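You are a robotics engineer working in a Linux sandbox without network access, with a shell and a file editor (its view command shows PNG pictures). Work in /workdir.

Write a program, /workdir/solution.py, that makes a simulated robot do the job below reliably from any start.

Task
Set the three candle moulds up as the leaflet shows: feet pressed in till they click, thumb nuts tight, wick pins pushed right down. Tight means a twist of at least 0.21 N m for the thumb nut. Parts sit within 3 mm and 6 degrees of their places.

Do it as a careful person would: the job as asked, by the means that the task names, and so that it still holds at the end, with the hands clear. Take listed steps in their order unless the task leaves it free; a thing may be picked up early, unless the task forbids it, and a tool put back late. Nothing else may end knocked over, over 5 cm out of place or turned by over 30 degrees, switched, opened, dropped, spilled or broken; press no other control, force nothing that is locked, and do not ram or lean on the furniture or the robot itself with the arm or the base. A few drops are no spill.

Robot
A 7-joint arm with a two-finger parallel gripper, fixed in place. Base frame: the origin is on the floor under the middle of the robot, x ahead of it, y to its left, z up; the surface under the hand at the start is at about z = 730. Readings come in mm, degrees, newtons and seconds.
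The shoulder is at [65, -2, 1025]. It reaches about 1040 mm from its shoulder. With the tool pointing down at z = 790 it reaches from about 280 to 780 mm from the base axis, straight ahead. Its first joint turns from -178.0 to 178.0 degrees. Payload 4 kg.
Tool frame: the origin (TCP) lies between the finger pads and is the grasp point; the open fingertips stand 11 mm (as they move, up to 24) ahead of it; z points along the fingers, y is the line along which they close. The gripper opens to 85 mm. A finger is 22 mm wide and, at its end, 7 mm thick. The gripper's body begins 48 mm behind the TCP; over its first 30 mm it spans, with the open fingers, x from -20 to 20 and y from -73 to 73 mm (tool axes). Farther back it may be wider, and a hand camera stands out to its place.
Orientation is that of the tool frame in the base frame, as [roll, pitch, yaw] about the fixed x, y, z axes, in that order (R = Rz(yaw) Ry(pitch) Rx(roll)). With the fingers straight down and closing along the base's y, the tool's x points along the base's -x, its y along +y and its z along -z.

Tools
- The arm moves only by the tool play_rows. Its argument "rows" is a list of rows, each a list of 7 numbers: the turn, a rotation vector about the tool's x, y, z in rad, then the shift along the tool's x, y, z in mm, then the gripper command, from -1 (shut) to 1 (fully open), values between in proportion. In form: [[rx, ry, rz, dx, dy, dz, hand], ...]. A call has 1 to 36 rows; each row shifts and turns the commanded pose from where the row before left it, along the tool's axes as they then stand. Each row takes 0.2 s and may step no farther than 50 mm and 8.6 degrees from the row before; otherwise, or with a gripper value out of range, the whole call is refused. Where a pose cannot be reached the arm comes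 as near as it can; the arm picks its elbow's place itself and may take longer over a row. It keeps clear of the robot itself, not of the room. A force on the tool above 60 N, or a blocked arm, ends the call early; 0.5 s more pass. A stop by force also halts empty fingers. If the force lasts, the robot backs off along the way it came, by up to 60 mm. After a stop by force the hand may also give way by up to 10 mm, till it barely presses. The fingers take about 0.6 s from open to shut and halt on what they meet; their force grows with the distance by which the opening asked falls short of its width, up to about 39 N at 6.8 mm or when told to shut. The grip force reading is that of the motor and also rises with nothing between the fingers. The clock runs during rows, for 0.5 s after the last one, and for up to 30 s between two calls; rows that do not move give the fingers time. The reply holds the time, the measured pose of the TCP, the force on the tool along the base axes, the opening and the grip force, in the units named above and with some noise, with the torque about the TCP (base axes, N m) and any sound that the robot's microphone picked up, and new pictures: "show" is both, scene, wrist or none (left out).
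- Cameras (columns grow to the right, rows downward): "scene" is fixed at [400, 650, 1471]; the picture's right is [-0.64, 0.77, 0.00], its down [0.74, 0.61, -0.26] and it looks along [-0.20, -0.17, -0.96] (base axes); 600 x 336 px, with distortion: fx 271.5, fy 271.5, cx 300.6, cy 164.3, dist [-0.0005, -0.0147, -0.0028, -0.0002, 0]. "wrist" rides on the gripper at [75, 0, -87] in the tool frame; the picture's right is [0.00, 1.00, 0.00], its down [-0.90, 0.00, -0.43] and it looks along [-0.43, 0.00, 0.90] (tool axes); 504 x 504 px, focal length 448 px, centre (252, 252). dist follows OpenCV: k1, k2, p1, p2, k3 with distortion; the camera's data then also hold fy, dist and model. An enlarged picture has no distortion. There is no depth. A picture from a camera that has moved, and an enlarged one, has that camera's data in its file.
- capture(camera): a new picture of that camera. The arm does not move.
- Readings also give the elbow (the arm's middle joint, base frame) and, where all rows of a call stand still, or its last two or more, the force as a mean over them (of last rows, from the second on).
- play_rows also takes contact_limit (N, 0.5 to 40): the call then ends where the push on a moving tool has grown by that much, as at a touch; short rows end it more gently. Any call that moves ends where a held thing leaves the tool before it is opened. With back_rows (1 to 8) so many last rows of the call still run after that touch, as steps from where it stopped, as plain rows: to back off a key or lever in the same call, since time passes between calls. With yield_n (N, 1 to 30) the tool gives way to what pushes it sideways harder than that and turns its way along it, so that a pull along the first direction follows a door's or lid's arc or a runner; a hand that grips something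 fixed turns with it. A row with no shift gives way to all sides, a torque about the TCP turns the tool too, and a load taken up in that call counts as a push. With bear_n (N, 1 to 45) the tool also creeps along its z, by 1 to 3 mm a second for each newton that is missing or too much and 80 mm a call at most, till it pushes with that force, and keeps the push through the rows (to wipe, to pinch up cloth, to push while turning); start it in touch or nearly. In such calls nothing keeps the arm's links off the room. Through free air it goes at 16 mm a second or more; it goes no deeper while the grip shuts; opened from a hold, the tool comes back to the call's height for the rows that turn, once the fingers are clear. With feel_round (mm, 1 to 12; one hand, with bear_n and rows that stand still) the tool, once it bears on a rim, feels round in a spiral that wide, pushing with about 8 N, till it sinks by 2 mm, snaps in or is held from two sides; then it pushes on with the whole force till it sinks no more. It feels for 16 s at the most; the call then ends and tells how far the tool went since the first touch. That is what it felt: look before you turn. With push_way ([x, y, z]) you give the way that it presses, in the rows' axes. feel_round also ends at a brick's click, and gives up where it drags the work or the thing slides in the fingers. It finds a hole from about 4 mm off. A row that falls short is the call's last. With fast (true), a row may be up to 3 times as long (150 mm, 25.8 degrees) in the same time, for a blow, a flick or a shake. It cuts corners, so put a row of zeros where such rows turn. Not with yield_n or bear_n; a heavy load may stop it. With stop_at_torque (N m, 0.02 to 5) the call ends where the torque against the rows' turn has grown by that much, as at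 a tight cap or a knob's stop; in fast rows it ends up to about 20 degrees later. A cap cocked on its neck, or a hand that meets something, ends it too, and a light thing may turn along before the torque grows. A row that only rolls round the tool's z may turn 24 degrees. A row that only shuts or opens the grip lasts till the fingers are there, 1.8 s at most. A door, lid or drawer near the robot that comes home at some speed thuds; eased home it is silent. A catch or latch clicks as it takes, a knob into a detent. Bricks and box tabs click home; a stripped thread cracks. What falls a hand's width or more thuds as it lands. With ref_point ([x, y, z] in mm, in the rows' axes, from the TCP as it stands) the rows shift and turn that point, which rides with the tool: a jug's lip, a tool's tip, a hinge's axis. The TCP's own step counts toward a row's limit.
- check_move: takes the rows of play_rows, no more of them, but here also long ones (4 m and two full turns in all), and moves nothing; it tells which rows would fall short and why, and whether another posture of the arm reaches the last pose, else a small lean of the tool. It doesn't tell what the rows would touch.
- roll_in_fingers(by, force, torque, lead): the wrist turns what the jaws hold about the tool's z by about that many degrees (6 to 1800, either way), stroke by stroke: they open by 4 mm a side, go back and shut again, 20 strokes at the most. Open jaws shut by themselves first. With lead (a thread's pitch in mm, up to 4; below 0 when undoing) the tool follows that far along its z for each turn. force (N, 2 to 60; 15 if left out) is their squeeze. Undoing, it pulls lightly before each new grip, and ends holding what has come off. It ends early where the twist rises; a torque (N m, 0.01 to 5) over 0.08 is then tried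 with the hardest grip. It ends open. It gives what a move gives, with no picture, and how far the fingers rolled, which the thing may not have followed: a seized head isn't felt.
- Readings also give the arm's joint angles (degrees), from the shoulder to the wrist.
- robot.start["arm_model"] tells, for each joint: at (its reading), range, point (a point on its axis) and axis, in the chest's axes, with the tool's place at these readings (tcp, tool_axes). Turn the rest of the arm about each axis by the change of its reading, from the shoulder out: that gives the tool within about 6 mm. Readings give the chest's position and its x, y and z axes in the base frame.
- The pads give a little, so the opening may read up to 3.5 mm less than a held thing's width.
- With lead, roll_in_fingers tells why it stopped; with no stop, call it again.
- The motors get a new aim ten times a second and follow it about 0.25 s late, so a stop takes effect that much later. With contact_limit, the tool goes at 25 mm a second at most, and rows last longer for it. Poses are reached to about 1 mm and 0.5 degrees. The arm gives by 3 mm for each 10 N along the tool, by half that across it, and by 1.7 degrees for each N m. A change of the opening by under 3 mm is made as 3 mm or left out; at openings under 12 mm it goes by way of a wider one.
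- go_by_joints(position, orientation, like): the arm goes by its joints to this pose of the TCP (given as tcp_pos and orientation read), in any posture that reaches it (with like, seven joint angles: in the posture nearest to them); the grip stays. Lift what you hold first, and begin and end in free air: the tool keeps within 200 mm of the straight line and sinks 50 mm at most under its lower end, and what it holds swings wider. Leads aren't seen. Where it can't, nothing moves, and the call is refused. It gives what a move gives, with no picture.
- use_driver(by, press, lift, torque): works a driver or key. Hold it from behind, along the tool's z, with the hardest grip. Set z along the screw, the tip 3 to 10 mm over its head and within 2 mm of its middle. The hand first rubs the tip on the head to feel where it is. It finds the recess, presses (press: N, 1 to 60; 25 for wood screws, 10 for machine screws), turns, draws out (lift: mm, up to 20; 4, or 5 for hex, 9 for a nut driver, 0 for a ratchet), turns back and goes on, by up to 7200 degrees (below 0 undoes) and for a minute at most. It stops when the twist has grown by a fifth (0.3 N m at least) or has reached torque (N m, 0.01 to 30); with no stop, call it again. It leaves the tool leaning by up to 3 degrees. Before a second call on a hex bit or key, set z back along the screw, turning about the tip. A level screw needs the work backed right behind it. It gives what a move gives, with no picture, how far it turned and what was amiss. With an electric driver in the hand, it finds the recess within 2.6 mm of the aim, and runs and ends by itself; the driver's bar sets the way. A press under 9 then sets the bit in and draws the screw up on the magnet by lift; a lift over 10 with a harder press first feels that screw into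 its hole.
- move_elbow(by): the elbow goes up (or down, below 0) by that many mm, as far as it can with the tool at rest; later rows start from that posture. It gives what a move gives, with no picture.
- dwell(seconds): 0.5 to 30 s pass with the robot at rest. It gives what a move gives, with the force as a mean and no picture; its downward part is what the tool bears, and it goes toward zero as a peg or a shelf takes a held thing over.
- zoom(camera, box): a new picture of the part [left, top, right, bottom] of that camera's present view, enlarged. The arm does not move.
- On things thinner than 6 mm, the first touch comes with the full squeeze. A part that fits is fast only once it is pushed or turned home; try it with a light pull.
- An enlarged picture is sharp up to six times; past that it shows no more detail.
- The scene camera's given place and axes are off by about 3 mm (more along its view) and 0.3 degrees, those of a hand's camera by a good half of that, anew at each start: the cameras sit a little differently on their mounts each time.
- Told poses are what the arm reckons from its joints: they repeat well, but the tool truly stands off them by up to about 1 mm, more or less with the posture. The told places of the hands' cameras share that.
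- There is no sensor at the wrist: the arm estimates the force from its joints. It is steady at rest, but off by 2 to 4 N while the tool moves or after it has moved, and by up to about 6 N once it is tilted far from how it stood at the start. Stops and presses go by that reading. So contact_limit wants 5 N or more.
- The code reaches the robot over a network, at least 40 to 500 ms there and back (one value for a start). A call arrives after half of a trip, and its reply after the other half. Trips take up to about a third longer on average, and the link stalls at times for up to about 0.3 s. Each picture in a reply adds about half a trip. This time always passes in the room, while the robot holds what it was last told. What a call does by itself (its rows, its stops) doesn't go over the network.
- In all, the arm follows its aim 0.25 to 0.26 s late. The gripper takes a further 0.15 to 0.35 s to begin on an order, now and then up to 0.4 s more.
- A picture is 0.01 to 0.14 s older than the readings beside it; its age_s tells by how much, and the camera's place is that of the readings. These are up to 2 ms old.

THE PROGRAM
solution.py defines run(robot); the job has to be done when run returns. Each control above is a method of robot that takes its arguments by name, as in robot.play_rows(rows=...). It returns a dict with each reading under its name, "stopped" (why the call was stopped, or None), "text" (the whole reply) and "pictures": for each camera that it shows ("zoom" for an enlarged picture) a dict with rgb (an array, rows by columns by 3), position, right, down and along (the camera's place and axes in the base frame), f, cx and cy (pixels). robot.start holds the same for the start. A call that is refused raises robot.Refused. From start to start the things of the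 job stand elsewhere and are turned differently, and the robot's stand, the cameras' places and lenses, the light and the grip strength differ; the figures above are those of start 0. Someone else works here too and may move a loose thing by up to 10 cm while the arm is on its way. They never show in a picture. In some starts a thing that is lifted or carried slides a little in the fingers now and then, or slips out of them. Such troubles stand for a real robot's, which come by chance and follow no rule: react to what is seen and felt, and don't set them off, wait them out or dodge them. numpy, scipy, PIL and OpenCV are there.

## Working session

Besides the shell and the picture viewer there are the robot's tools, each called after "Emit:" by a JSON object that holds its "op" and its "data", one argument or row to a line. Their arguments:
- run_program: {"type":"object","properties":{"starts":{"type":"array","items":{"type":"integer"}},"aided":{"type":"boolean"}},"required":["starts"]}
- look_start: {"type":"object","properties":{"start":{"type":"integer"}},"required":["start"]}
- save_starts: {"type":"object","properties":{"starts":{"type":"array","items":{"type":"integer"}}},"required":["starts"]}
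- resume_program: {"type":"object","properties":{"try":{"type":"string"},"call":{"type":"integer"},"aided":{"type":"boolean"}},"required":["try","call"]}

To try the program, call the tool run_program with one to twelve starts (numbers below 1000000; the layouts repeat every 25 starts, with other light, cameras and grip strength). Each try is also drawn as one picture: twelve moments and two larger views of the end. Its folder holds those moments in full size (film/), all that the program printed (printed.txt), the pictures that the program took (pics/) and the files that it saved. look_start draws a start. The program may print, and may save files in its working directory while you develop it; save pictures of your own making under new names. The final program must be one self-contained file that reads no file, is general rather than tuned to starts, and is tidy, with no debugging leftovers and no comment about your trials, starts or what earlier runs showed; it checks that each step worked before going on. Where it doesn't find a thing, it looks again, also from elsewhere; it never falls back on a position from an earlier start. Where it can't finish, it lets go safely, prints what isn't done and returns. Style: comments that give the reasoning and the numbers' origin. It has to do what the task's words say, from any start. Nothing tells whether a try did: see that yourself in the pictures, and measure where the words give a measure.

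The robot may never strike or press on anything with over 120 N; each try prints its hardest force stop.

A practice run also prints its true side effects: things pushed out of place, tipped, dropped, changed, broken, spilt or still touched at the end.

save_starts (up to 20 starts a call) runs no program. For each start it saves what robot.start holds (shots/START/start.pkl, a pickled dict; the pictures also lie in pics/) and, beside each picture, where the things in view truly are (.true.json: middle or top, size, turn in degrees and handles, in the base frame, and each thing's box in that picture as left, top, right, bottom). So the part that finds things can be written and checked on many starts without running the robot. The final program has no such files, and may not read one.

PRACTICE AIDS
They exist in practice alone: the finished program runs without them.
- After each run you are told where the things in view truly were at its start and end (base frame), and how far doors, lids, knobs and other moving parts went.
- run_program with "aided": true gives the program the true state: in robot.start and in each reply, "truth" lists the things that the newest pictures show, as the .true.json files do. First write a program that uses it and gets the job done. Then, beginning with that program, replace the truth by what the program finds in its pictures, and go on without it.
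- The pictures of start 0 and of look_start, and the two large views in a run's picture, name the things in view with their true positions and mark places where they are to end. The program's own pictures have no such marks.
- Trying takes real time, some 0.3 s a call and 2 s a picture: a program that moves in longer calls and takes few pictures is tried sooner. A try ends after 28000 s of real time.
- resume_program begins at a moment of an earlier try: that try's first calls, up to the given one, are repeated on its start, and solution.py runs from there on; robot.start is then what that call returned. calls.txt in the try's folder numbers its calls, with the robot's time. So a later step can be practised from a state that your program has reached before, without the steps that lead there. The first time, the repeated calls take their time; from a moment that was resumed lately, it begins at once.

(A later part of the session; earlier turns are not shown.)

View /workdir/tmp/scenes0.png

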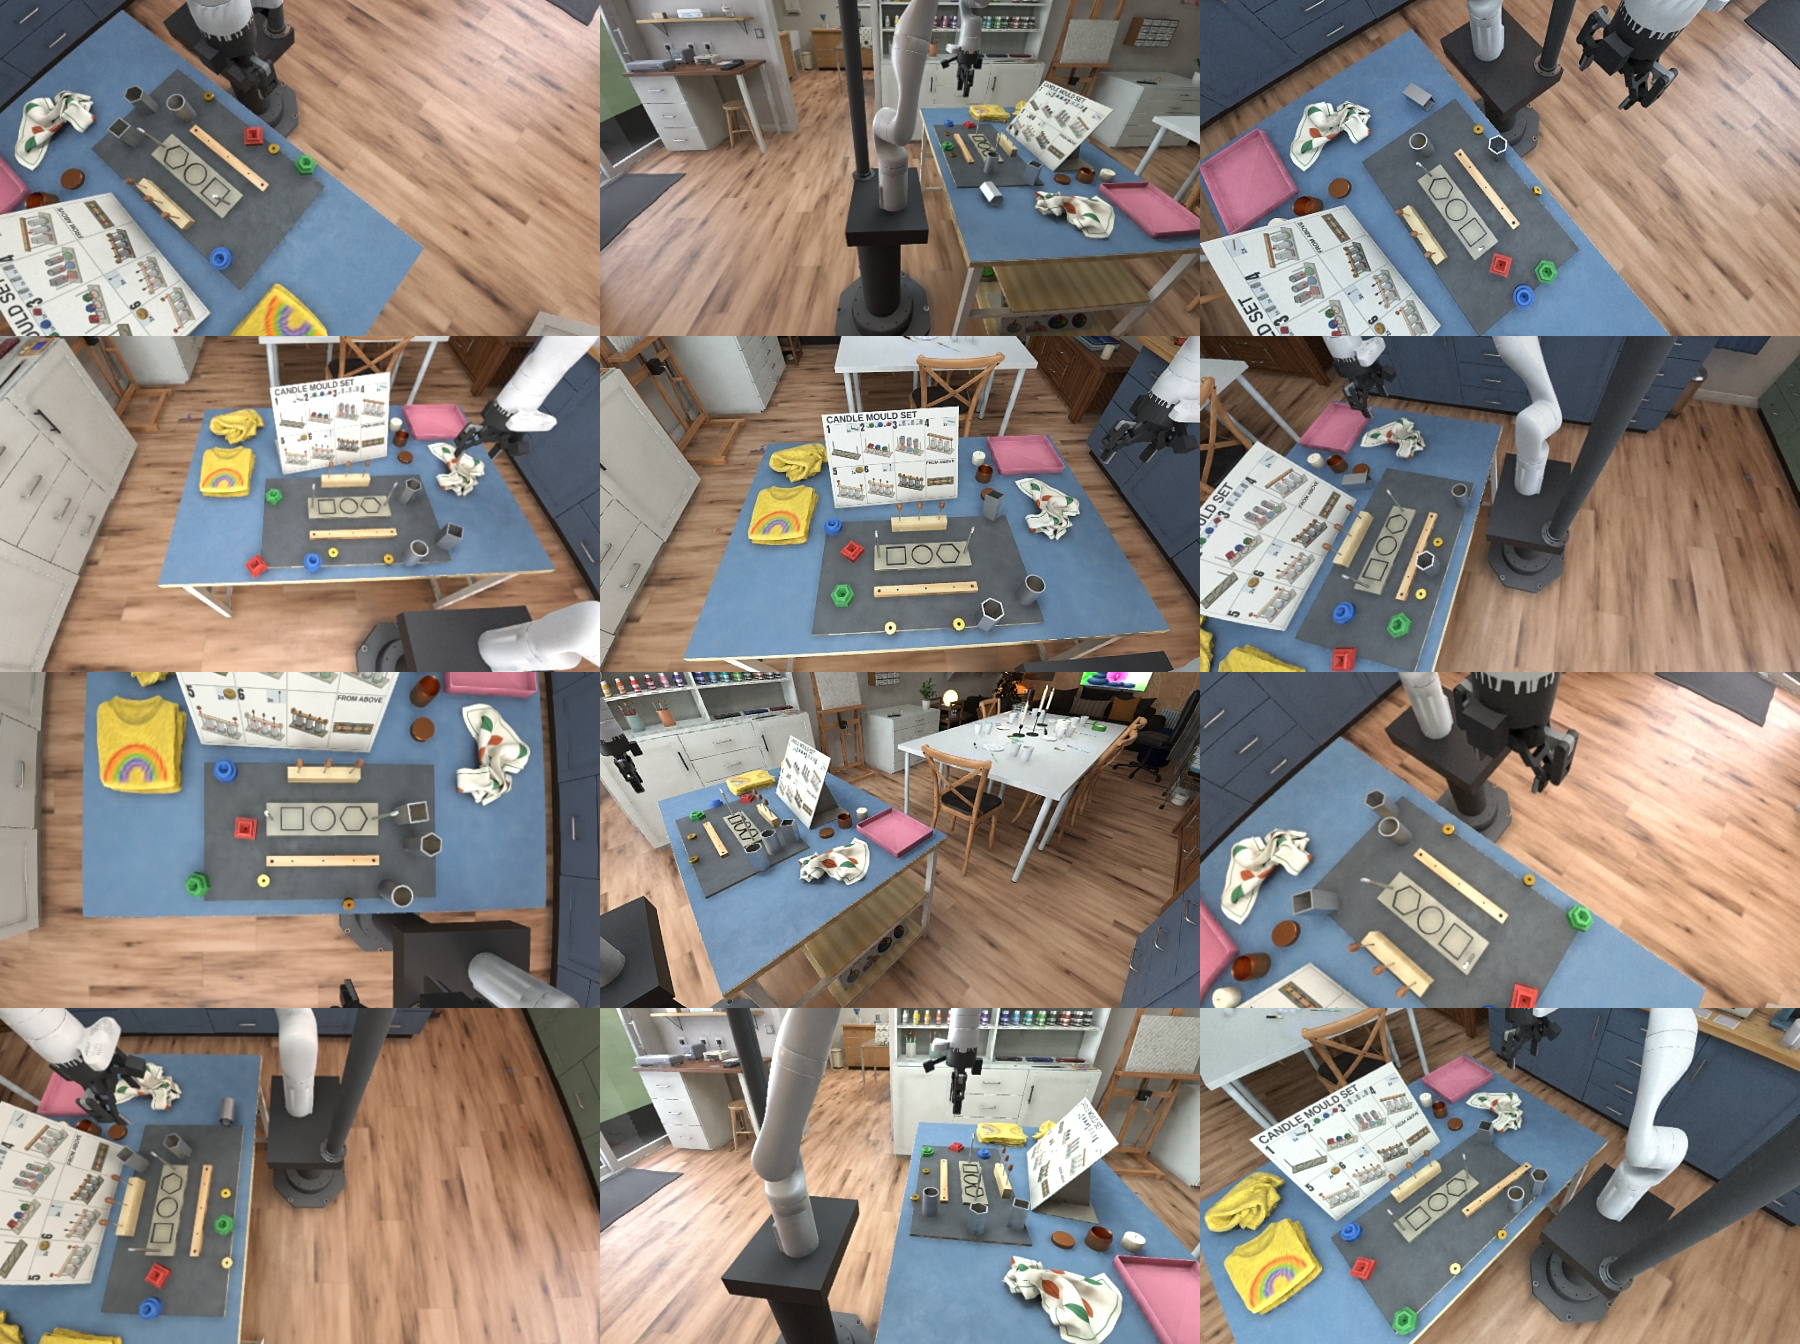

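View /workdir/tmp/wrists0.png

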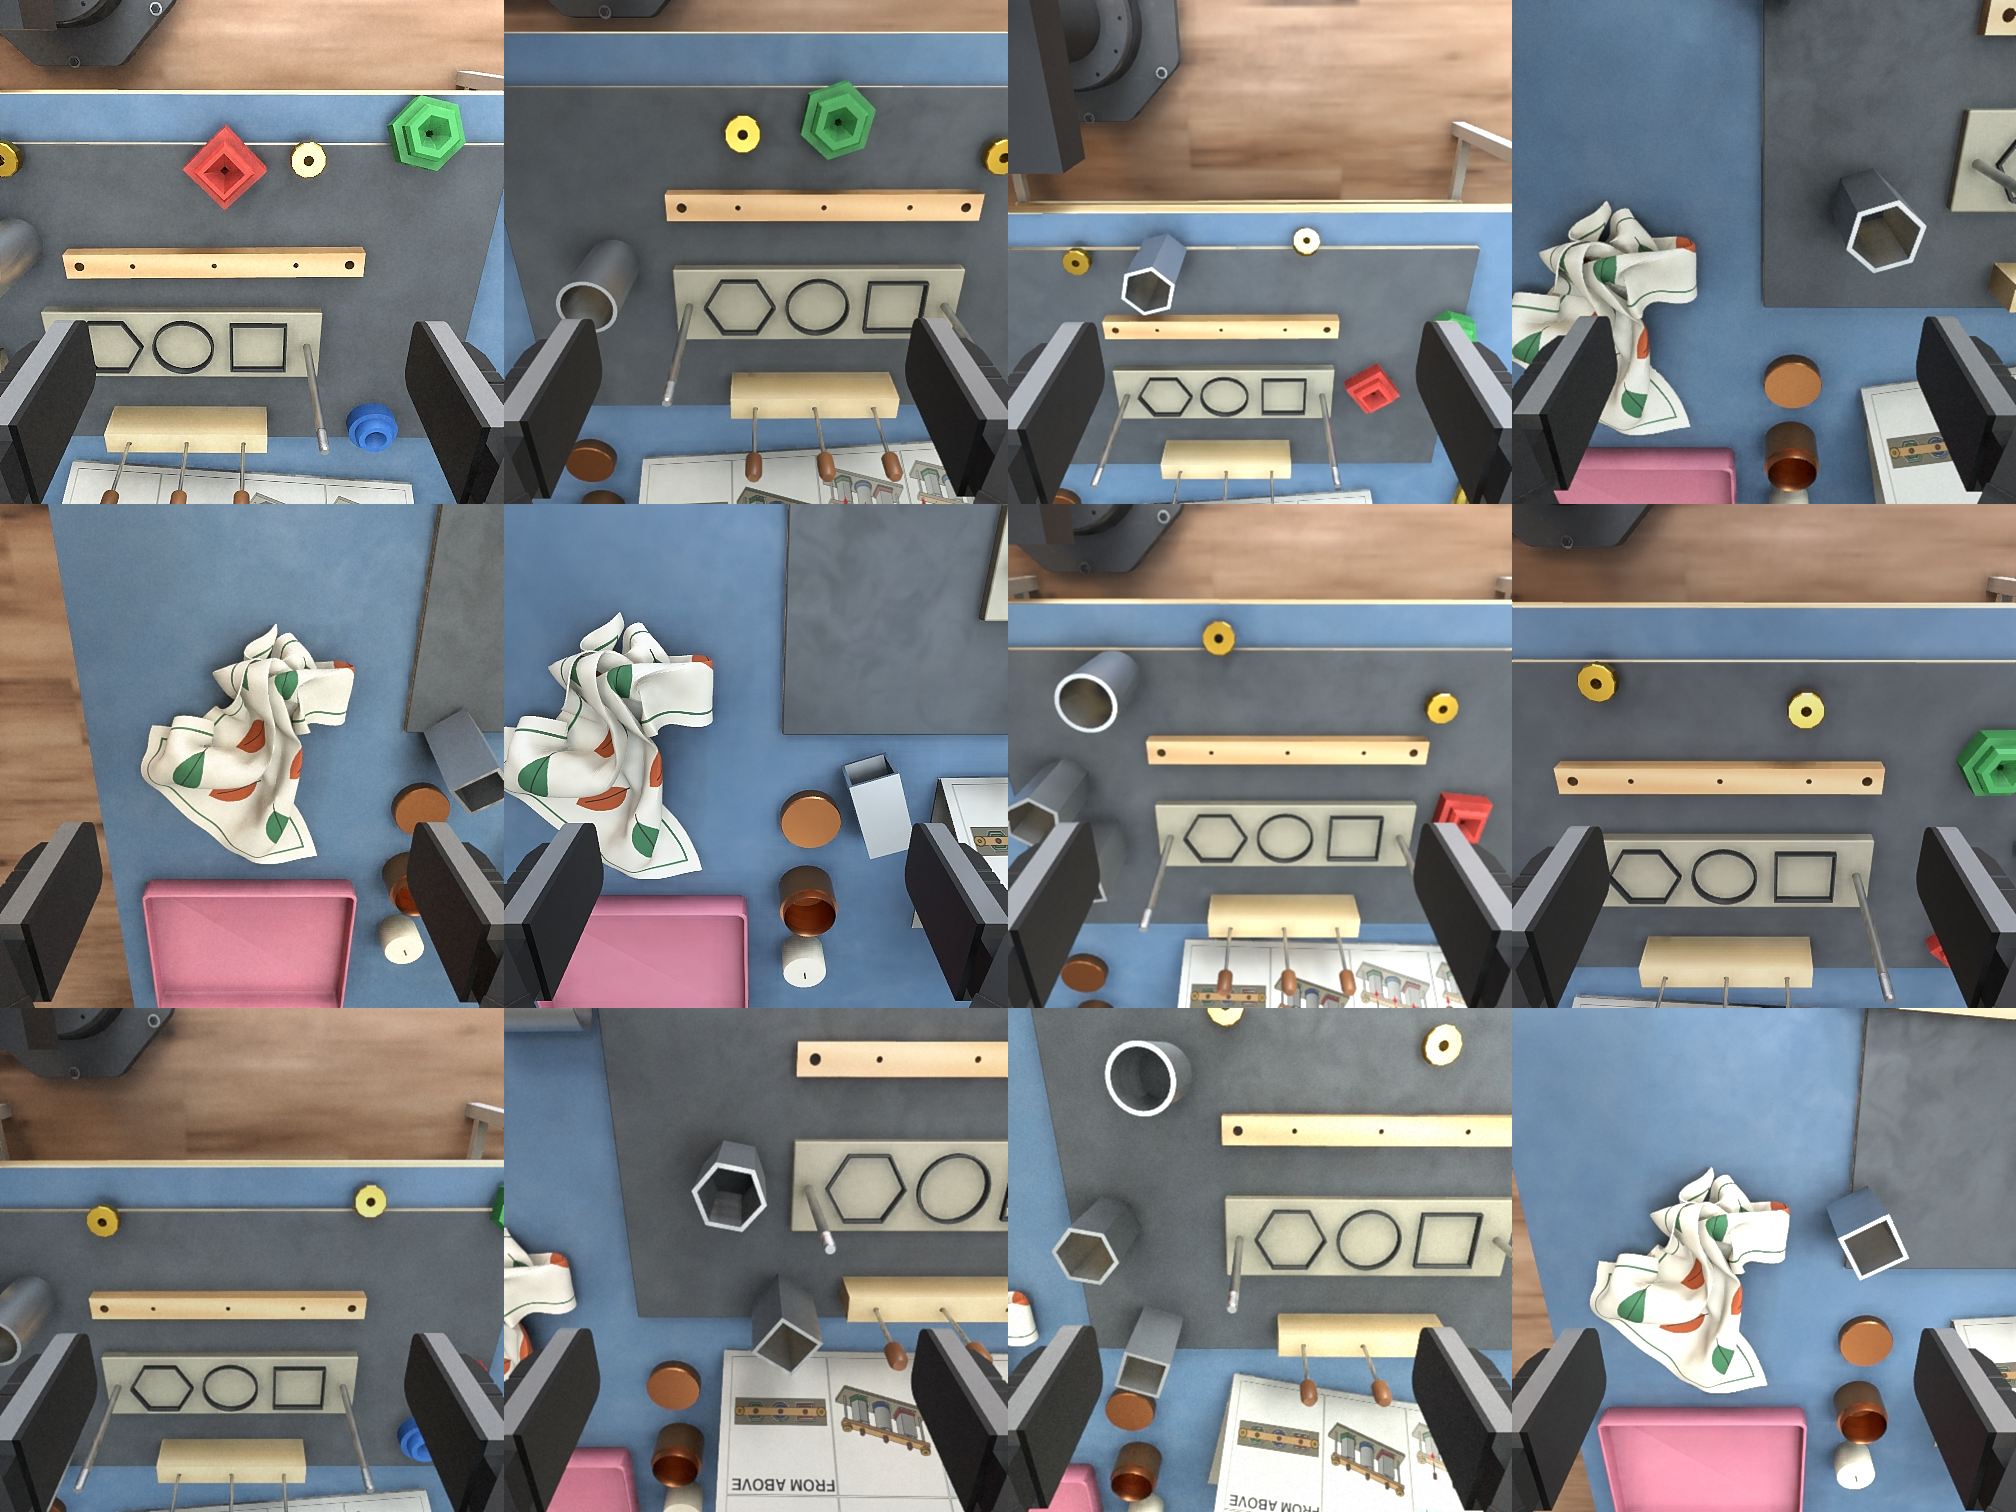

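```bash
cd /workdir; cat > solution.py <<'E'
import numpy as np
from scipy.spatial.transform import Rotation as Rot
def run(robot):
    print([m for m in dir(robot) if not m.startswith('_')])
    r=robot.zoom(camera='scene',box=[215,65,365,175])
    print(r['text']); print({k:(v if k!='rgb' else v.shape) for k,v in r['pictures']['zoom'].items()})
    # wrist camera looks at leaflet
    R=Rot.from_euler('xyz',[180,0,180],degrees=True).as_matrix()
    R=Rot.from_euler('y',-20,degrees=True).as_matrix()@R
    e=Rot.from_matrix(R).as_euler('xyz',degrees=True)
    r=robot.go_by_joints(position=[430,430,1080],orientation=list(e))
    print(r['text'])
    r=robot.capture(camera='wrist')
    print(r['text'])
    for b in ([0,0,252,252],[252,0,504,252],[100,100,400,400]):
        r=robot.zoom(camera='wrist',box=b)
        print({k:(v if k!='rgb' else v.shape) for k,v in r['pictures']['zoom'].items()})
E
```

```text
(no output)
```

Emit:
{"op": "run_program", "data": {
  "starts": [4],
  "aided": true
}}

```text
start 4: the program ran to its end; ended at 7 s after 6 calls; force stops 0; side effects: none; picture: runs/004_start4/film.png
truly, at the start (base frame, mm): square mould tube middle [602.0, 177.0, 777.0], turned -138.0 degrees; wick pin middle [554.0, 480.0, 799.0], turned -90.0 degrees; round mould tube middle [318.0, 160.0, 779.0], turned 14.0 degrees; wick pin middle [554.0, 421.0, 799.0], turned -90.0 degrees; six-sided mould tube middle [263.0, 280.0, 779.0], turned -61.0 degrees; wick pin middle [554.0, 359.0, 799.0], turned -90.0 degrees; wick bridge middle [348.0, 420.0, 746.0], turned -90.0 degrees; square mould foot middle [474.0, 622.0, 753.0], turned 53.0 degrees; round mould foot middle [565.0, 688.0, 753.0], turned 7.0 degrees; six-sided mould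 foot middle [342.0, 640.0, 753.0], turned 149.0 degrees; thumb nut middle [253.0, 517.0, 747.0], turned 70.0 degrees; thumb nut middle [253.0, 350.0, 747.0], turned 130.0 degrees; leaf cloth middle [584.0, -12.0, 751.0], its own corners [[485.0, 0.0, 740.0], [573.0, 21.0, 731.0], [739.0, 51.0, 740.0], [584.0, -122.0, 732.0]], 28% lying open; candle tin lid middle [680.0, 160.0, 737.0], turned -90.0 degrees
truly, at the end (base frame, mm): square mould tube middle [602.0, 177.0, 777.0], turned -138.0 degrees; wick pin middle [554.0, 480.0, 799.0], turned -90.0 degrees; round mould tube middle [318.0, 160.0, 779.0], turned 14.0 degrees; wick pin middle [554.0, 421.0, 799.0], turned -90.0 degrees; six-sided mould tube middle [263.0, 280.0, 779.0], turned -61.0 degrees; wick pin middle [554.0, 359.0, 799.0], turned -90.0 degrees; wick bridge middle [348.0, 420.0, 746.0], turned -90.0 degrees; square mould foot middle [474.0, 622.0, 753.0], turned 53.0 degrees; round mould foot middle [565.0, 688.0, 753.0], turned 7.0 degrees; six-sided mould foot middle [342.0, 640.0, 753.0], turned 149.0 degrees; thumb nut middle [253.0, 517.0, 747.0], turned 70.0 degrees; thumb nut middle [253.0, 350.0, 747.0], turned 130.0 degrees; mould base plate middle [450.0, 420.0, 809.0], turned -90.0 degrees; candle mould board middle [420.0, 420.0, 754.0], turned -90.0 degrees; candle mould leaflet middle [759.0, 488.0, 863.0], turned -86.0 degrees
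['Refused', 'start']
3.02 times; it has an f, cx and cy of its own
{'position': array([  50.,  500., 1471.]), 'right': array([-0.051 , -0.9987,  0.    ]), 'down': array([-0.7587,  0.0387, -0.6503]), 'along': array([ 0.6494, -0.0331, -0.7597]), 'f': 847.5, 'cx': 331.9, 'cy': 299.3, 'age_s': 0.015, 'rgb': (332, 600, 3)}
clock: 5.1
tcp_pos: [429.8, 430.0, 1080.1]
orientation: [-179.9, 19.7, -179.8]
wrist_force: [-1.2, 0.0, 1.7]
moment: [-0.16, 0.09, 0.14]
gripper_width: 85.1
grip_force: 0.0
joint angles: [38.6, 31.5, -36.5, 66.8, 37.1, 81.3, 106.4]
elbow: [233.0, 130.0, 1386.0]
chest position: [-0.0, -0.0, 1024.8]
chest axes: [[1.0, 0.0, 0.0], [0.0, 1.0, 0.0], [0.0, 0.0, 1.0]]
taken
{'position': array([ 328.9,  429.5, 1137. ]), 'right': array([-6.0e-04,  1.0e+00, -3.5e-03]), 'down': array([0.7066, 0.0029, 0.7076]), 'along': array([ 0.7076, -0.002 , -0.7066]), 'f': 896.9, 'cx': 504.0, 'cy': 504.0, 'age_s': 0.015, 'rgb': (504, 504, 3)}
{'position': array([ 328.9,  429.5, 1137. ]), 'right': array([-6.0e-04,  1.0e+00, -3.5e-03]), 'down': array([0.7066, 0.0028, 0.7076]), 'along': array([ 0.7076, -0.002 , -0.7066]), 'f': 896.9, 'cx': 0.0, 'cy': 504.0, 'age_s': 0.028, 'rgb': (504, 504, 3)}
{'position': array([ 328.9,  429.5, 1137. ]), 'right': array([-6.0e-04,  1.0e+00, -3.6e-03]), 'down': array([0.7067, 0.0029, 0.7075]), 'along': array([ 0.7075, -0.0021, -0.7067]), 'f': 753.4, 'cx': 255.4, 'cy': 255.4, 'age_s': 0.045, 'rgb': (504, 504, 3)}
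```

```bash
cd /workdir; ls -R runs/004_start4; cat runs/004_start4/calls.txt; python3 -c "
from PIL import Image
import glob
f=sorted(glob.glob('runs/004_start4/pics/*.png'));print(f)
W=Image.new('RGB',(1600,1200))
W.paste(Image.open([x for x in f if 'zoom' in x][0]).resize((1200,664),Image.LANCZOS),(0,0))
z=[x for x in f if 'zoom' in x][1:]
for i,x in enumerate(z): W.paste(Image.open(x).rotate(180),(i*510,680))
W.save('tmp/a.png')"
```

```text
runs/004_start4:
calls.txt
film
film.png
pics
printed.txt
solution.py

runs/004_start4/film:
00_0s.png
01_0s.png
02_0s.png
03_5s.png
04_5s.png
05_5s.png
06_5s.png
07_5s.png
08_5s.png
09_7s.png
10_7s.png
11_7s.png

runs/004_start4/pics:
000_scene.json
000_scene.png
000_wrist.json
000_wrist.png
001_zoom.json
001_zoom.png
004_wrist.json
004_wrist.png
005_zoom.json
005_zoom.png
006_zoom.json
006_zoom.png
007_zoom.json
007_zoom.png
1 0.2 s zoom
2 5.1 s go_by_joints
3 5.4 s capture
4 5.8 s zoom
5 6.3 s zoom
6 6.8 s zoom
['runs/004_start4/pics/000_scene.png', 'runs/004_start4/pics/000_wrist.png', 'runs/004_start4/pics/001_zoom.png', 'runs/004_start4/pics/004_wrist.png', 'runs/004_start4/pics/005_zoom.png', 'runs/004_start4/pics/006_zoom.png', 'runs/004_start4/pics/007_zoom.png']
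```

View /workdir/tmp/a.png

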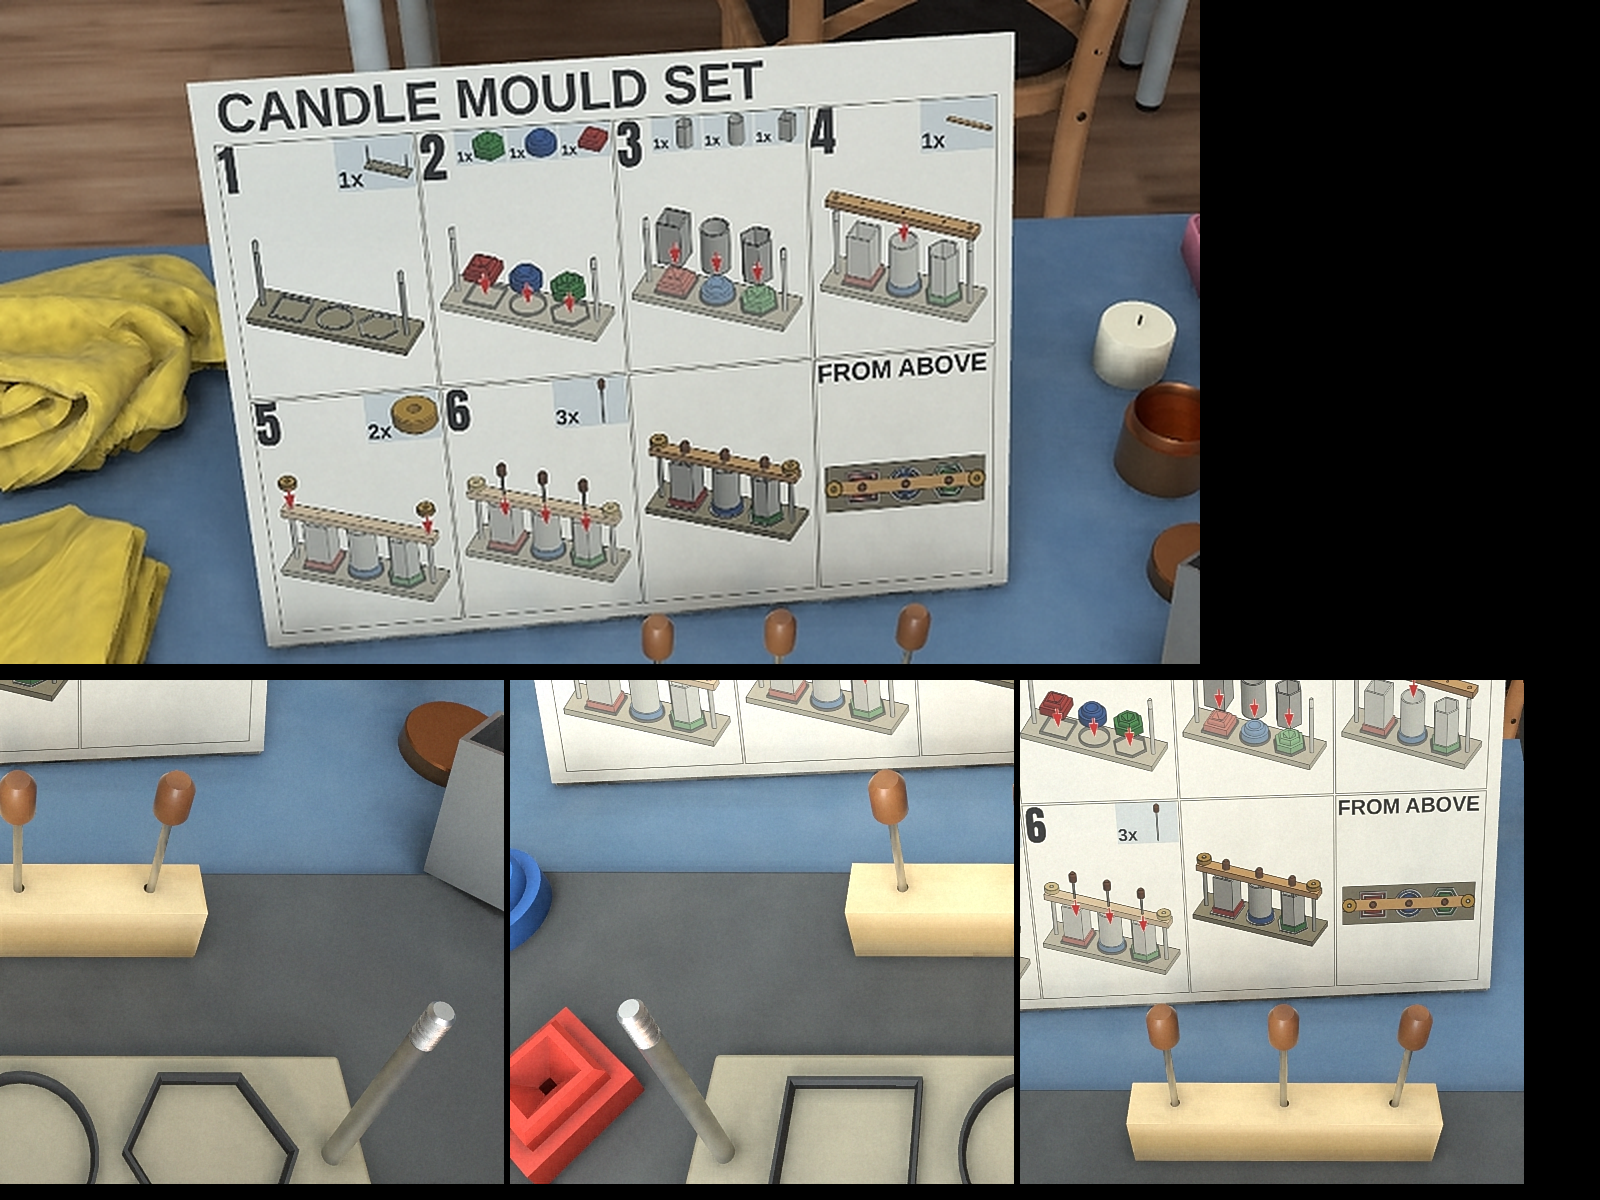

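```bash
cd /workdir; mkdir -p dev; cat > dev/lib0.py <<'E'
import numpy as np, pickle
from scipy.spatial.transform import Rotation as Rot
CAM_P=np.array([75.,0,-87]); CAM_A=np.array([-0.43,0,0.9028])
def down(psi,pitch=0,roll=0):
    c,s=np.cos(np.radians(psi)),np.sin(np.radians(psi))
    R=np.array([[c,s,0],[s,-c,0],[0,0,-1.]])
    return R@Rot.from_euler('y',pitch,degrees=True).as_matrix()@Rot.from_euler('x',roll,degrees=True).as_matrix()
def wrap(a): return (a+180)%360-180
class Arm:
    def __init__(s,robot):
        s.r=robot; s.g=1.0; s.take(robot.start); s.log=[]
    def take(s,r):
        s.last=r
        if 'tcp_pos' in r:
            s.p=np.array(r['tcp_pos']); s.R=Rot.from_euler('xyz',r['orientation'],degrees=True).as_matrix()
            s.q=r['joint angles']; s.w=r['gripper_width']; s.f=np.array(r['wrist_force'])
        return r
    def rows(s,poses):
        out=[];p,R=s.p,s.R
        for P,Q in poses:
            out.append([*Rot.from_matrix(R.T@Q).as_rotvec(),*(R.T@(P-p)),s.g]); p,R=P,Q
        return [[float(v) for v in r] for r in out]
    def move(s,p,R=None,step=40,**kw):
        p=np.array(p,float); R=s.R if R is None else R
        def rel(p,R):
            return wrap(np.degrees(np.arctan2(R[1,1],R[0,1])-np.arctan2(p[1],p[0]))+90)
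        az=lambda p:np.degrees(np.arctan2(p[1],p[0]))
        r0=rel(s.p,s.R); r0=s.q[6]+wrap(r0-s.q[6]); r1=rel(p,R)
        d=r1+az(p)-r0-az(s.p)
        Z=lambda a:Rot.from_euler('z',a,degrees=True).as_matrix()
        rv=Rot.from_matrix(s.R.T@Z(-d)@R).as_rotvec()
        n=int(max(1,np.ceil(np.linalg.norm(p-s.p)/step),np.ceil((abs(d)+np.degrees(np.linalg.norm(rv)))/8)))
        poses=[(s.p+(p-s.p)*t,Z(d*t)@s.R@Rot.from_rotvec(rv*t).as_matrix()) for t in np.arange(1,n+1)/n]
        while poses:
            r=s.take(s.r.play_rows(rows=s.rows(poses[:36]),**kw)); poses=poses[36:]
            if r['stopped']: print('STOP',r['stopped']); break
        return r
    def grip(s,w):
        s.g=float(np.clip(w/42.5-1,-1,1)); return s.take(s.r.play_rows(rows=[[0,0,0,0,0,0,s.g]]))
    def aim(s,target,dist,R):
        s.move(np.array(target)-R@(CAM_P+dist*CAM_A),R)
    def shot(s,tag,box=None):
        r=s.r.zoom(camera='wrist',box=box) if box else s.r.capture(camera='wrist')
        pic=r['pictures']['zoom' if box else 'wrist']
        s.log.append(dict(tag=tag,pic=pic,p=s.p,R=s.R,w=s.w,truth=r.get('truth')))
        return r
    def save(s): pickle.dump(s.log,open('log.pkl','wb'))
    def say(s,t=''):
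        r=s.last; print(t,{k:r.get(k) for k in('clock','tcp_pos','orientation','wrist_force','moment','gripper_width','grip_force','stopped')}, [l for l in r['text'].split('\n') if l.split(':')[0] not in('clock','tcp_pos','orientation','wrist_force','moment','gripper_width','grip_force','joint angles','elbow','chest position','chest axes')])
E
cat > dev/e1.py <<'E'
def run(robot):
    a=Arm(robot)
    print(robot.start['truth'][:2])
    T={'rf':[617,577,753],'hf':[376,569,753],'sf':[504,630,753],'rt':[403,183,790],'ht':[538,123,790],'st':[660,156,790],'n':[381,411,747],'b':[448,370,746],'pl':[550,370,750]}
    a.move([456,264,1063],down(90)); a.say(); print(a.q)
    for k,t in T.items():
        for psi,pitch in((90,25.4),(110 if k in('rf','sf','hf') else 70,-25)):
            a.aim(t,330,down(psi,pitch)); a.say(k); print(a.q)
            h={'n':42,'b':200,'pl':200}.get(k,84)
            a.shot(k,[252-h,252-h,252+h,252+h])
    a.save()
E
cat dev/lib0.py dev/e1.py > solution.py
```

```text
(no output)
```

Emit:
{"op": "run_program", "data": {
  "starts": [10],
  "aided": true
}}

```text
start 10: the program ran to its end; ended at 57 s after 37 calls; force stops 0; side effects: none; picture: runs/005_start10/film.png
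truly, at the start (base frame, mm): square mould tube middle [660.0, 156.0, 779.0], turned 160.0 degrees; wick pin middle [654.0, 430.0, 799.0], turned -90.0 degrees; round mould tube middle [403.0, 183.0, 779.0], turned -102.0 degrees; wick pin middle [654.0, 371.0, 799.0], turned -90.0 degrees; six-sided mould tube middle [538.0, 123.0, 779.0], turned 139.0 degrees; wick pin middle [654.0, 309.0, 799.0], turned -90.0 degrees; wick bridge middle [448.0, 370.0, 746.0], turned -90.0 degrees; square mould foot middle [504.0, 630.0, 753.0], turned -33.0 degrees; round mould foot middle [617.0, 577.0, 753.0], turned -139.0 degrees; six-sided mould foot middle [376.0, 569.0, 753.0], turned 57.0 degrees; thumb nut middle [381.0, 411.0, 747.0], turned 139.0 degrees; thumb nut middle [353.0, 238.0, 747.0], turned -84.0 degrees; mould base plate middle [550.0, 370.0, 809.0], turned -90.0 degrees; candle mould board middle [520.0, 370.0, 754.0], turned -90.0 degrees
truly, at the end (base frame, mm): square mould tube middle [660.0, 156.0, 779.0], turned 160.0 degrees; wick pin middle [654.0, 430.0, 799.0], turned -90.0 degrees; round mould tube middle [403.0, 183.0, 779.0], turned -102.0 degrees; wick pin middle [654.0, 371.0, 799.0], turned -90.0 degrees; six-sided mould tube middle [538.0, 123.0, 779.0], turned 139.0 degrees; wick pin middle [654.0, 309.0, 799.0], turned -90.0 degrees; wick bridge middle [448.0, 370.0, 746.0], turned -90.0 degrees; square mould foot middle [504.0, 630.0, 753.0], turned -33.0 degrees; round mould foot middle [617.0, 577.0, 753.0], turned -139.0 degrees; six-sided mould foot middle [376.0, 569.0, 753.0], turned 57.0 degrees; thumb nut middle [381.0, 411.0, 747.0], turned 139.0 degrees; thumb nut middle [353.0, 238.0, 747.0], turned -84.0 degrees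; mould base plate middle [550.0, 370.0, 809.0], turned -90.0 degrees; candle mould board middle [520.0, 370.0, 754.0], turned -90.0 degrees; candle mould leaflet middle [865.0, 422.0, 863.0], turned -102.0 degrees; folded yellow t-shirt middle [731.0, 805.0, 761.0], turned -89.0 degrees
ts end (1 is at the shoulder); short by 11.0 mm and 3.0 degrees)', "joints allow a turn about the tool's z of: [230.0, -110.0]"]
[22.5, 67.9, 18.8, 3.0, -13.7, 112.3, 58.2]
n {'clock': 41.0, 'tcp_pos': [381.7, 381.6, 966.4], 'orientation': [179.9, -25.4, 89.8], 'wrist_force': [-0.2, -0.5, 1.5], 'moment': [-0.04, -0.06, 0.09], 'gripper_width': 85.2, 'grip_force': 0.1, 'stopped': None} ["joints allow a turn about the tool's z of: [270.0, -190.0]"]
[41.4, 19.9, 5.0, 103.8, -31.6, 44.8, 73.3]
n {'clock': 44.0, 'tcp_pos': [421.5, 518.0, 921.8], 'orientation': [-179.9, 14.6, 74.2], 'wrist_force': [0.7, -1.4, -1.8], 'moment': [0.2, 0.04, -0.08], 'gripper_width': 85.2, 'grip_force': 0.1, 'stopped': None} ['out of reach, approached as far as the arm can: row 8 (row 8: joint 6 at its end (1 is at the shoulder); short by 17.0 mm and 5.0 degrees)', "joints allow a turn about the tool's z of: [190.0, -150.0]"]
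[58.5, 70.4, 20.4, 9.2, -14.5, 114.7, 20.6]
b {'clock': 47.1, 'tcp_pos': [447.1, 340.6, 966.0], 'orientation': [-180.0, -25.2, 90.0], 'wrist_force': [-0.8, -0.8, -1.2], 'moment': [0.15, 0.05, 0.07], 'gripper_width': 85.2, 'grip_force': 0.0, 'stopped': None} ["joints allow a turn about the tool's z of: [280.0, -170.0]"]
[27.8, 24.0, -0.6, 97.3, -29.0, 49.9, 78.9]
b {'clock': 50.5, 'tcp_pos': [488.0, 473.7, 919.2], 'orientation': [179.9, 14.6, 74.1], 'wrist_force': [-0.4, -1.6, 0.2], 'moment': [0.37, -0.12, -0.08], 'gripper_width': 85.2, 'grip_force': 0.1, 'stopped': None} ['out of reach, approached as far as the arm can: row 8 (row 8: joint 4, 6 at its end (1 is at the shoulder); short by 19.0 mm and 5.0 degrees)', "joints allow a turn about the tool's z of: [200.0, -140.0]"]
[50.9, 73.5, 15.4, 2.2, -8.5, 117.5, 26.2]
pl {'clock': 53.7, 'tcp_pos': [550.7, 339.2, 969.8], 'orientation': [-179.9, -25.8, 89.8], 'wrist_force': [0.7, -0.8, -1.4], 'moment': [0.22, 0.14, 0.05], 'gripper_width': 85.2, 'grip_force': 0.0, 'stopped': None} ["joints allow a turn about the tool's z of: [270.0, -150.0]"]
[21.4, 35.1, -1.8, 77.6, -26.5, 59.7, 79.0]
pl {'clock': 56.4, 'tcp_pos': [580.8, 440.4, 935.9], 'orientation': [-180.0, 4.3, 78.4], 'wrist_force': [0.9, 1.4, 0.7], 'moment': [-0.09, 0.06, -0.01], 'gripper_width': 85.2, 'grip_force': 0.1, 'stopped': None} ['out of reach, approached as far as the arm can: row 6 (row 6: the arm is stretched; short by 14.0 mm and 4.0 degrees)', "joints allow a turn about the tool's z of: [210.0, -130.0]"]
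[42.0, 69.4, 12.8, 7.0, -9.6, 107.1, 38.8]
```

```bash
cd /workdir; ls runs/005_start10; cut -c1-420 runs/005_start10/printed.txt | head -30; cat > dev/mont.py <<'E'
import sys,pickle,numpy as np
from PIL import Image,ImageDraw
def mont(ims,out,cols=4,size=None,labels=None):
    ims=[Image.fromarray(i) if isinstance(i,np.ndarray) else i for i in ims]
    if size: ims=[i.resize((size,int(size*i.height/i.width)),Image.LANCZOS) for i in ims]
    w=max(i.width for i in ims);h=max(i.height for i in ims)
    W=Image.new('RGB',(w*min(cols,len(ims)),h*((len(ims)+cols-1)//cols)))
    d=ImageDraw.Draw(W)
    for k,i in enumerate(ims):
        W.paste(i,((k%cols)*w,(k//cols)*h))
        if labels: d.text(((k%cols)*w+3,(k//cols)*h+3),str(labels[k]),fill=(255,0,255))
    W.save(out)
if __name__=='__main__':
    L=pickle.load(open(sys.argv[1],'rb'))
    idx=eval(sys.argv[2]) if len(sys.argv)>2 else range(len(L))
    mont([L[i]['pic']['rgb'] for i in idx],'tmp/a.png',int(sys.argv[3]) if len(sys.argv)>3 else 4,int(sys.argv[4]) if len(sys.argv)>4 else None,[f"{i} {L[i]['tag']}" for i in idx])
E
python3 dev/mont.py runs/005_start10/log.pkl 'range(18)' 5 400
```

```text
calls.txt
film
film.png
log.pkl
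pics
printed.txt
solution.py
[{'name': 'square mould tube', 'centre': [660.0, 156.0, 779.0], 'size': [43.0, 43.0, 80.0], 'yaw': 160.0, 'tilt': 0, 'foot_top_z': [739.0, 819.0]}, {'name': 'wick pin', 'centre': [654.0, 430.0, 799.0], 'size': [15.0, 15.0, 121.0], 'yaw': -90.0, 'tilt': 1, 'foot_top_z': [739.0, 860.0]}]
 {'clock': 3.1, 'tcp_pos': [455.6, 263.9, 1063.4], 'orientation': [179.9, 0.1, 90.0], 'wrist_force': [-0.1, 0.0, 0.9], 'moment': [0.15, -0.2, 0.04], 'gripper_width': 85.2, 'grip_force': 0.1, 'stopped': None} ["joints allow a turn about the tool's z of: [280.0, -130.0]"]
[33.4, 22.9, -0.3, 74.2, 0.3, 82.8, 56.2]
rf {'clock': 5.8, 'tcp_pos': [616.8, 547.6, 971.6], 'orientation': [-179.8, -25.3, 90.0], 'wrist_force': [-0.3, -0.4, -2.9], 'moment': [0.31, -0.1, 0.08], 'gripper_width': 85.2, 'grip_force': 0.0, 'stopped': None} ["joints allow a turn about the tool's z of: [230.0, -120.0]"]
[36.1, 67.2, -5.7, 11.4, -14.7, 85.9, 51.5]
rf {'clock': 7.2, 'tcp_pos': [614.9, 551.5, 971.2], 'orientation': [179.9, -24.4, 90.6], 'wrist_force': [-0.6, -2.2, -2.3], 'moment': [0.54, -0.08, 0.01], 'gripper_width': 85.2, 'grip_force': 0.0, 'stopped': None} ['out of reach, approached as far as the arm can: row 1 (row 1: joint 4 at its end (1 is at the shoulder); short by 16.0 mm and 5.0 degrees)', "joints allow a turn about the tool's z of: [220.0, -120.0]"]
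[37.2, 70.9, -3.1, 2.6, -16.2, 91.2, 50.2]
hf {'clock': 10.2, 'tcp_pos': [376.1, 538.6, 971.7], 'orientation': [179.8, -25.4, 89.9], 'wrist_force': [1.0, -1.2, -0.1], 'moment': [0.21, 0.22, 0.12], 'gripper_width': 85.2, 'grip_force': 0.1, 'stopped': None} ["joints allow a turn about the tool's z of: [250.0, -180.0]"]
[48.3, 32.9, -6.3, 81.3, -15.9, 46.3, 46.0]
hf {'clock': 12.8, 'tcp_pos': [348.5, 630.0, 942.0], 'orientation': [-180.0, 1.4, 100.6], 'wrist_force': [-0.2, -0.4, -1.0], 'moment': [0.2, -0.06, -0.04], 'gripper_width': 85.2, 'grip_force': 0.1, 'stopped': None} ['out of reach, approached as far as the arm can: row 5 (row 5: joint 4 at its end (1 is at the shoulder); short by 4.0 mm and 1.0 degrees)', "joints allow a turn about the tool's z of: [210.0, -140.0]"]
[65.7, 71.0, 3.9, 2.3, -3.0, 107.9, 35.3]
sf {'clock': 15.1, 'tcp_pos': [503.0, 600.1, 972.0], 'orientation': [-179.8, -24.9, 90.3], 'wrist_force': [0.5, -0.6, 1.0], 'moment': [0.12, 0.06, 0.11], 'gripper_width': 85.2, 'grip_force': 0.0, 'stopped': None} ["joints allow a turn about the tool's z of: [230.0, -140.0]"]
[46.4, 52.4, 0.0, 42.9, -18.6, 67.4, 48.5]
sf {'clock': 17.1, 'tcp_pos': [494.7, 629.9, 962.6], 'orientation': [179.6, -16.6, 93.7], 'wrist_force': [-1.3, -1.2, -0.3], 'moment': [0.23, -0.28, -0.02], 'gripper_width': 85.2, 'grip_force': 0.2, 'stopped': None} ['out of reach, approached as far as the arm can: row 2 (row 2: joint 4 at its end (1 is at the shoulder); short by 9.0 mm and 3.0 degrees)', "joints allow a turn about the tool's z of: [210.0, -130.0]"]
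[50.9, 70.7, 3.8, 1.6, -14.7, 95.0, 40.6]
rt {'clock': 21.4, 'tcp_pos': [402.4, 152.4, 1008.1], 'orientation': [180.0, -25.9, 89.8], 'wrist_force': [-0.4, -0.9, 0.1], 'moment': [0.04, 0.0, 0.08], 'gripper_width': 85.2, 'grip_force': 0.1, 'stopped': None} ["joints allow a turn about the tool's z of: [280.0, -70.0]"]
[10.5, 9.2, 9.1, 110.2, -30.9, 63.6, 103.0]
rt {'clock': 24.3, 'tcp_pos': [454.0, 323.5, 951.7], 'orientation': [179.8, 25.3, 70.0], 'wrist_force': [1.4, 0.0, -0.1], 'moment': [0.13, -0.01, -0.16], 'gripper_width': 85.2, 'grip_force': 0.0, 'stopped': None} ["joints allow a turn about the tool's z of: [240.0, -160.0]"]
[54.2, 50.0, 21.8, 53.5, -2.8, 100.2, 33.4]
ht {'clock': 27.9, 'tcp_pos': [538.1, 94.8, 1008.0], 'orientation': [180.0, -25.6, 90.1], 'wrist_force': [0.7, -1.5, -1.4], 'moment': [0.26, 0.03, 0.2], 'gripper_width': 85.2, 'grip_force': 0.1, 'stopped': None} ["joints allow a turn about the tool's z of: [310.0, -150.0]"]
[3.4, 26.5, 12.6, 85.3, -32.0, 75.3, 108.3]
ht {'clock': 31.6, 'tcp_pos': [589.9, 261.0, 952.0], 'orientation': [-179.7, 25.3, 70.0], 'wrist_force': [2.3, -0.3, -2.8], 'moment': [0.1, 0.24, -0.1], 'gripper_width': 85.2, 'grip_force': 0.1, 'stopped': None} ["joints allow a turn about the tool's z of: [230.0, -130.0]"]
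[37.7, 64.6, 24.6, 21.4, -4.5, 114.5, 45.7]
st {'clock': 34.6, 'tcp_pos': [660.0, 126.9, 1009.8], 'orientation': [179.7, -25.2, 90.3], 'wrist_force': [-0.4, -1.1, -0.2], 'moment': [0.22, 0.03, 0.0], 'gripper_width': 85.2, 'grip_force': 0.2, 'stopped': None} ["joints allow a turn about the tool's z of: [280.0, -90.0]"]
[2.2, 43.0, 6.5, 54.9, -29.8, 84.3, 96.4]
st {'clock': 37.3, 'tcp_pos': [690.5, 230.8, 975.2], 'orientation': [-179.9, 5.4, 78.0], 'wrist_force': [0.0, -0.3, -1.6], 'moment': [0.16, -0.01, -0.09], 'gripper_width': 85.2, 'grip_force': 0.0, 'stopped': None} ['out of reach, approached as far as the arm can: row 6 (row 6: joint 4 at its end (1 is at the shoulder); short by 11.0 mm and 3.0 degrees)', "joints allow a turn about the tool's z of: [230.0, -110.0]"]
[22.5, 67.9, 18.8, 3.0, -13.7, 112.3, 58.2]
n {'clock': 41.0, 'tcp_pos': [381.7, 381.6, 966.4], 'orientation': [179.9, -25.4, 89.8], 'wrist_force': [-0.2, -0.5, 1.5], 'moment': [-0.04, -0.06, 0.09], 'gripper_width': 85.2, 'grip_force': 0.1, 'stopped': None} ["joints allow a turn about the tool's z of: [270.0, -190.0]"]
[41.4, 19.9, 5.0, 103.8, -31.6, 44.8, 73.3]
n {'clock': 44.0, 'tcp_pos': [421.5, 518.0, 921.8], 'orientation': [-179.9, 14.6, 74.2], 'wrist_force': [0.7, -1.4, -1.8], 'moment': [0.2, 0.04, -0.08], 'gripper_width': 85.2, 'grip_force': 0.1, 'stopped': None} ['out of reach, approached as far as the arm can: row 8 (row 8: joint 6 at its end (1 is at the shoulder); short by 17.0 mm and 5.0 degrees)', "joints allow a turn about the tool's z of: [190.0, -150.0]"]
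```

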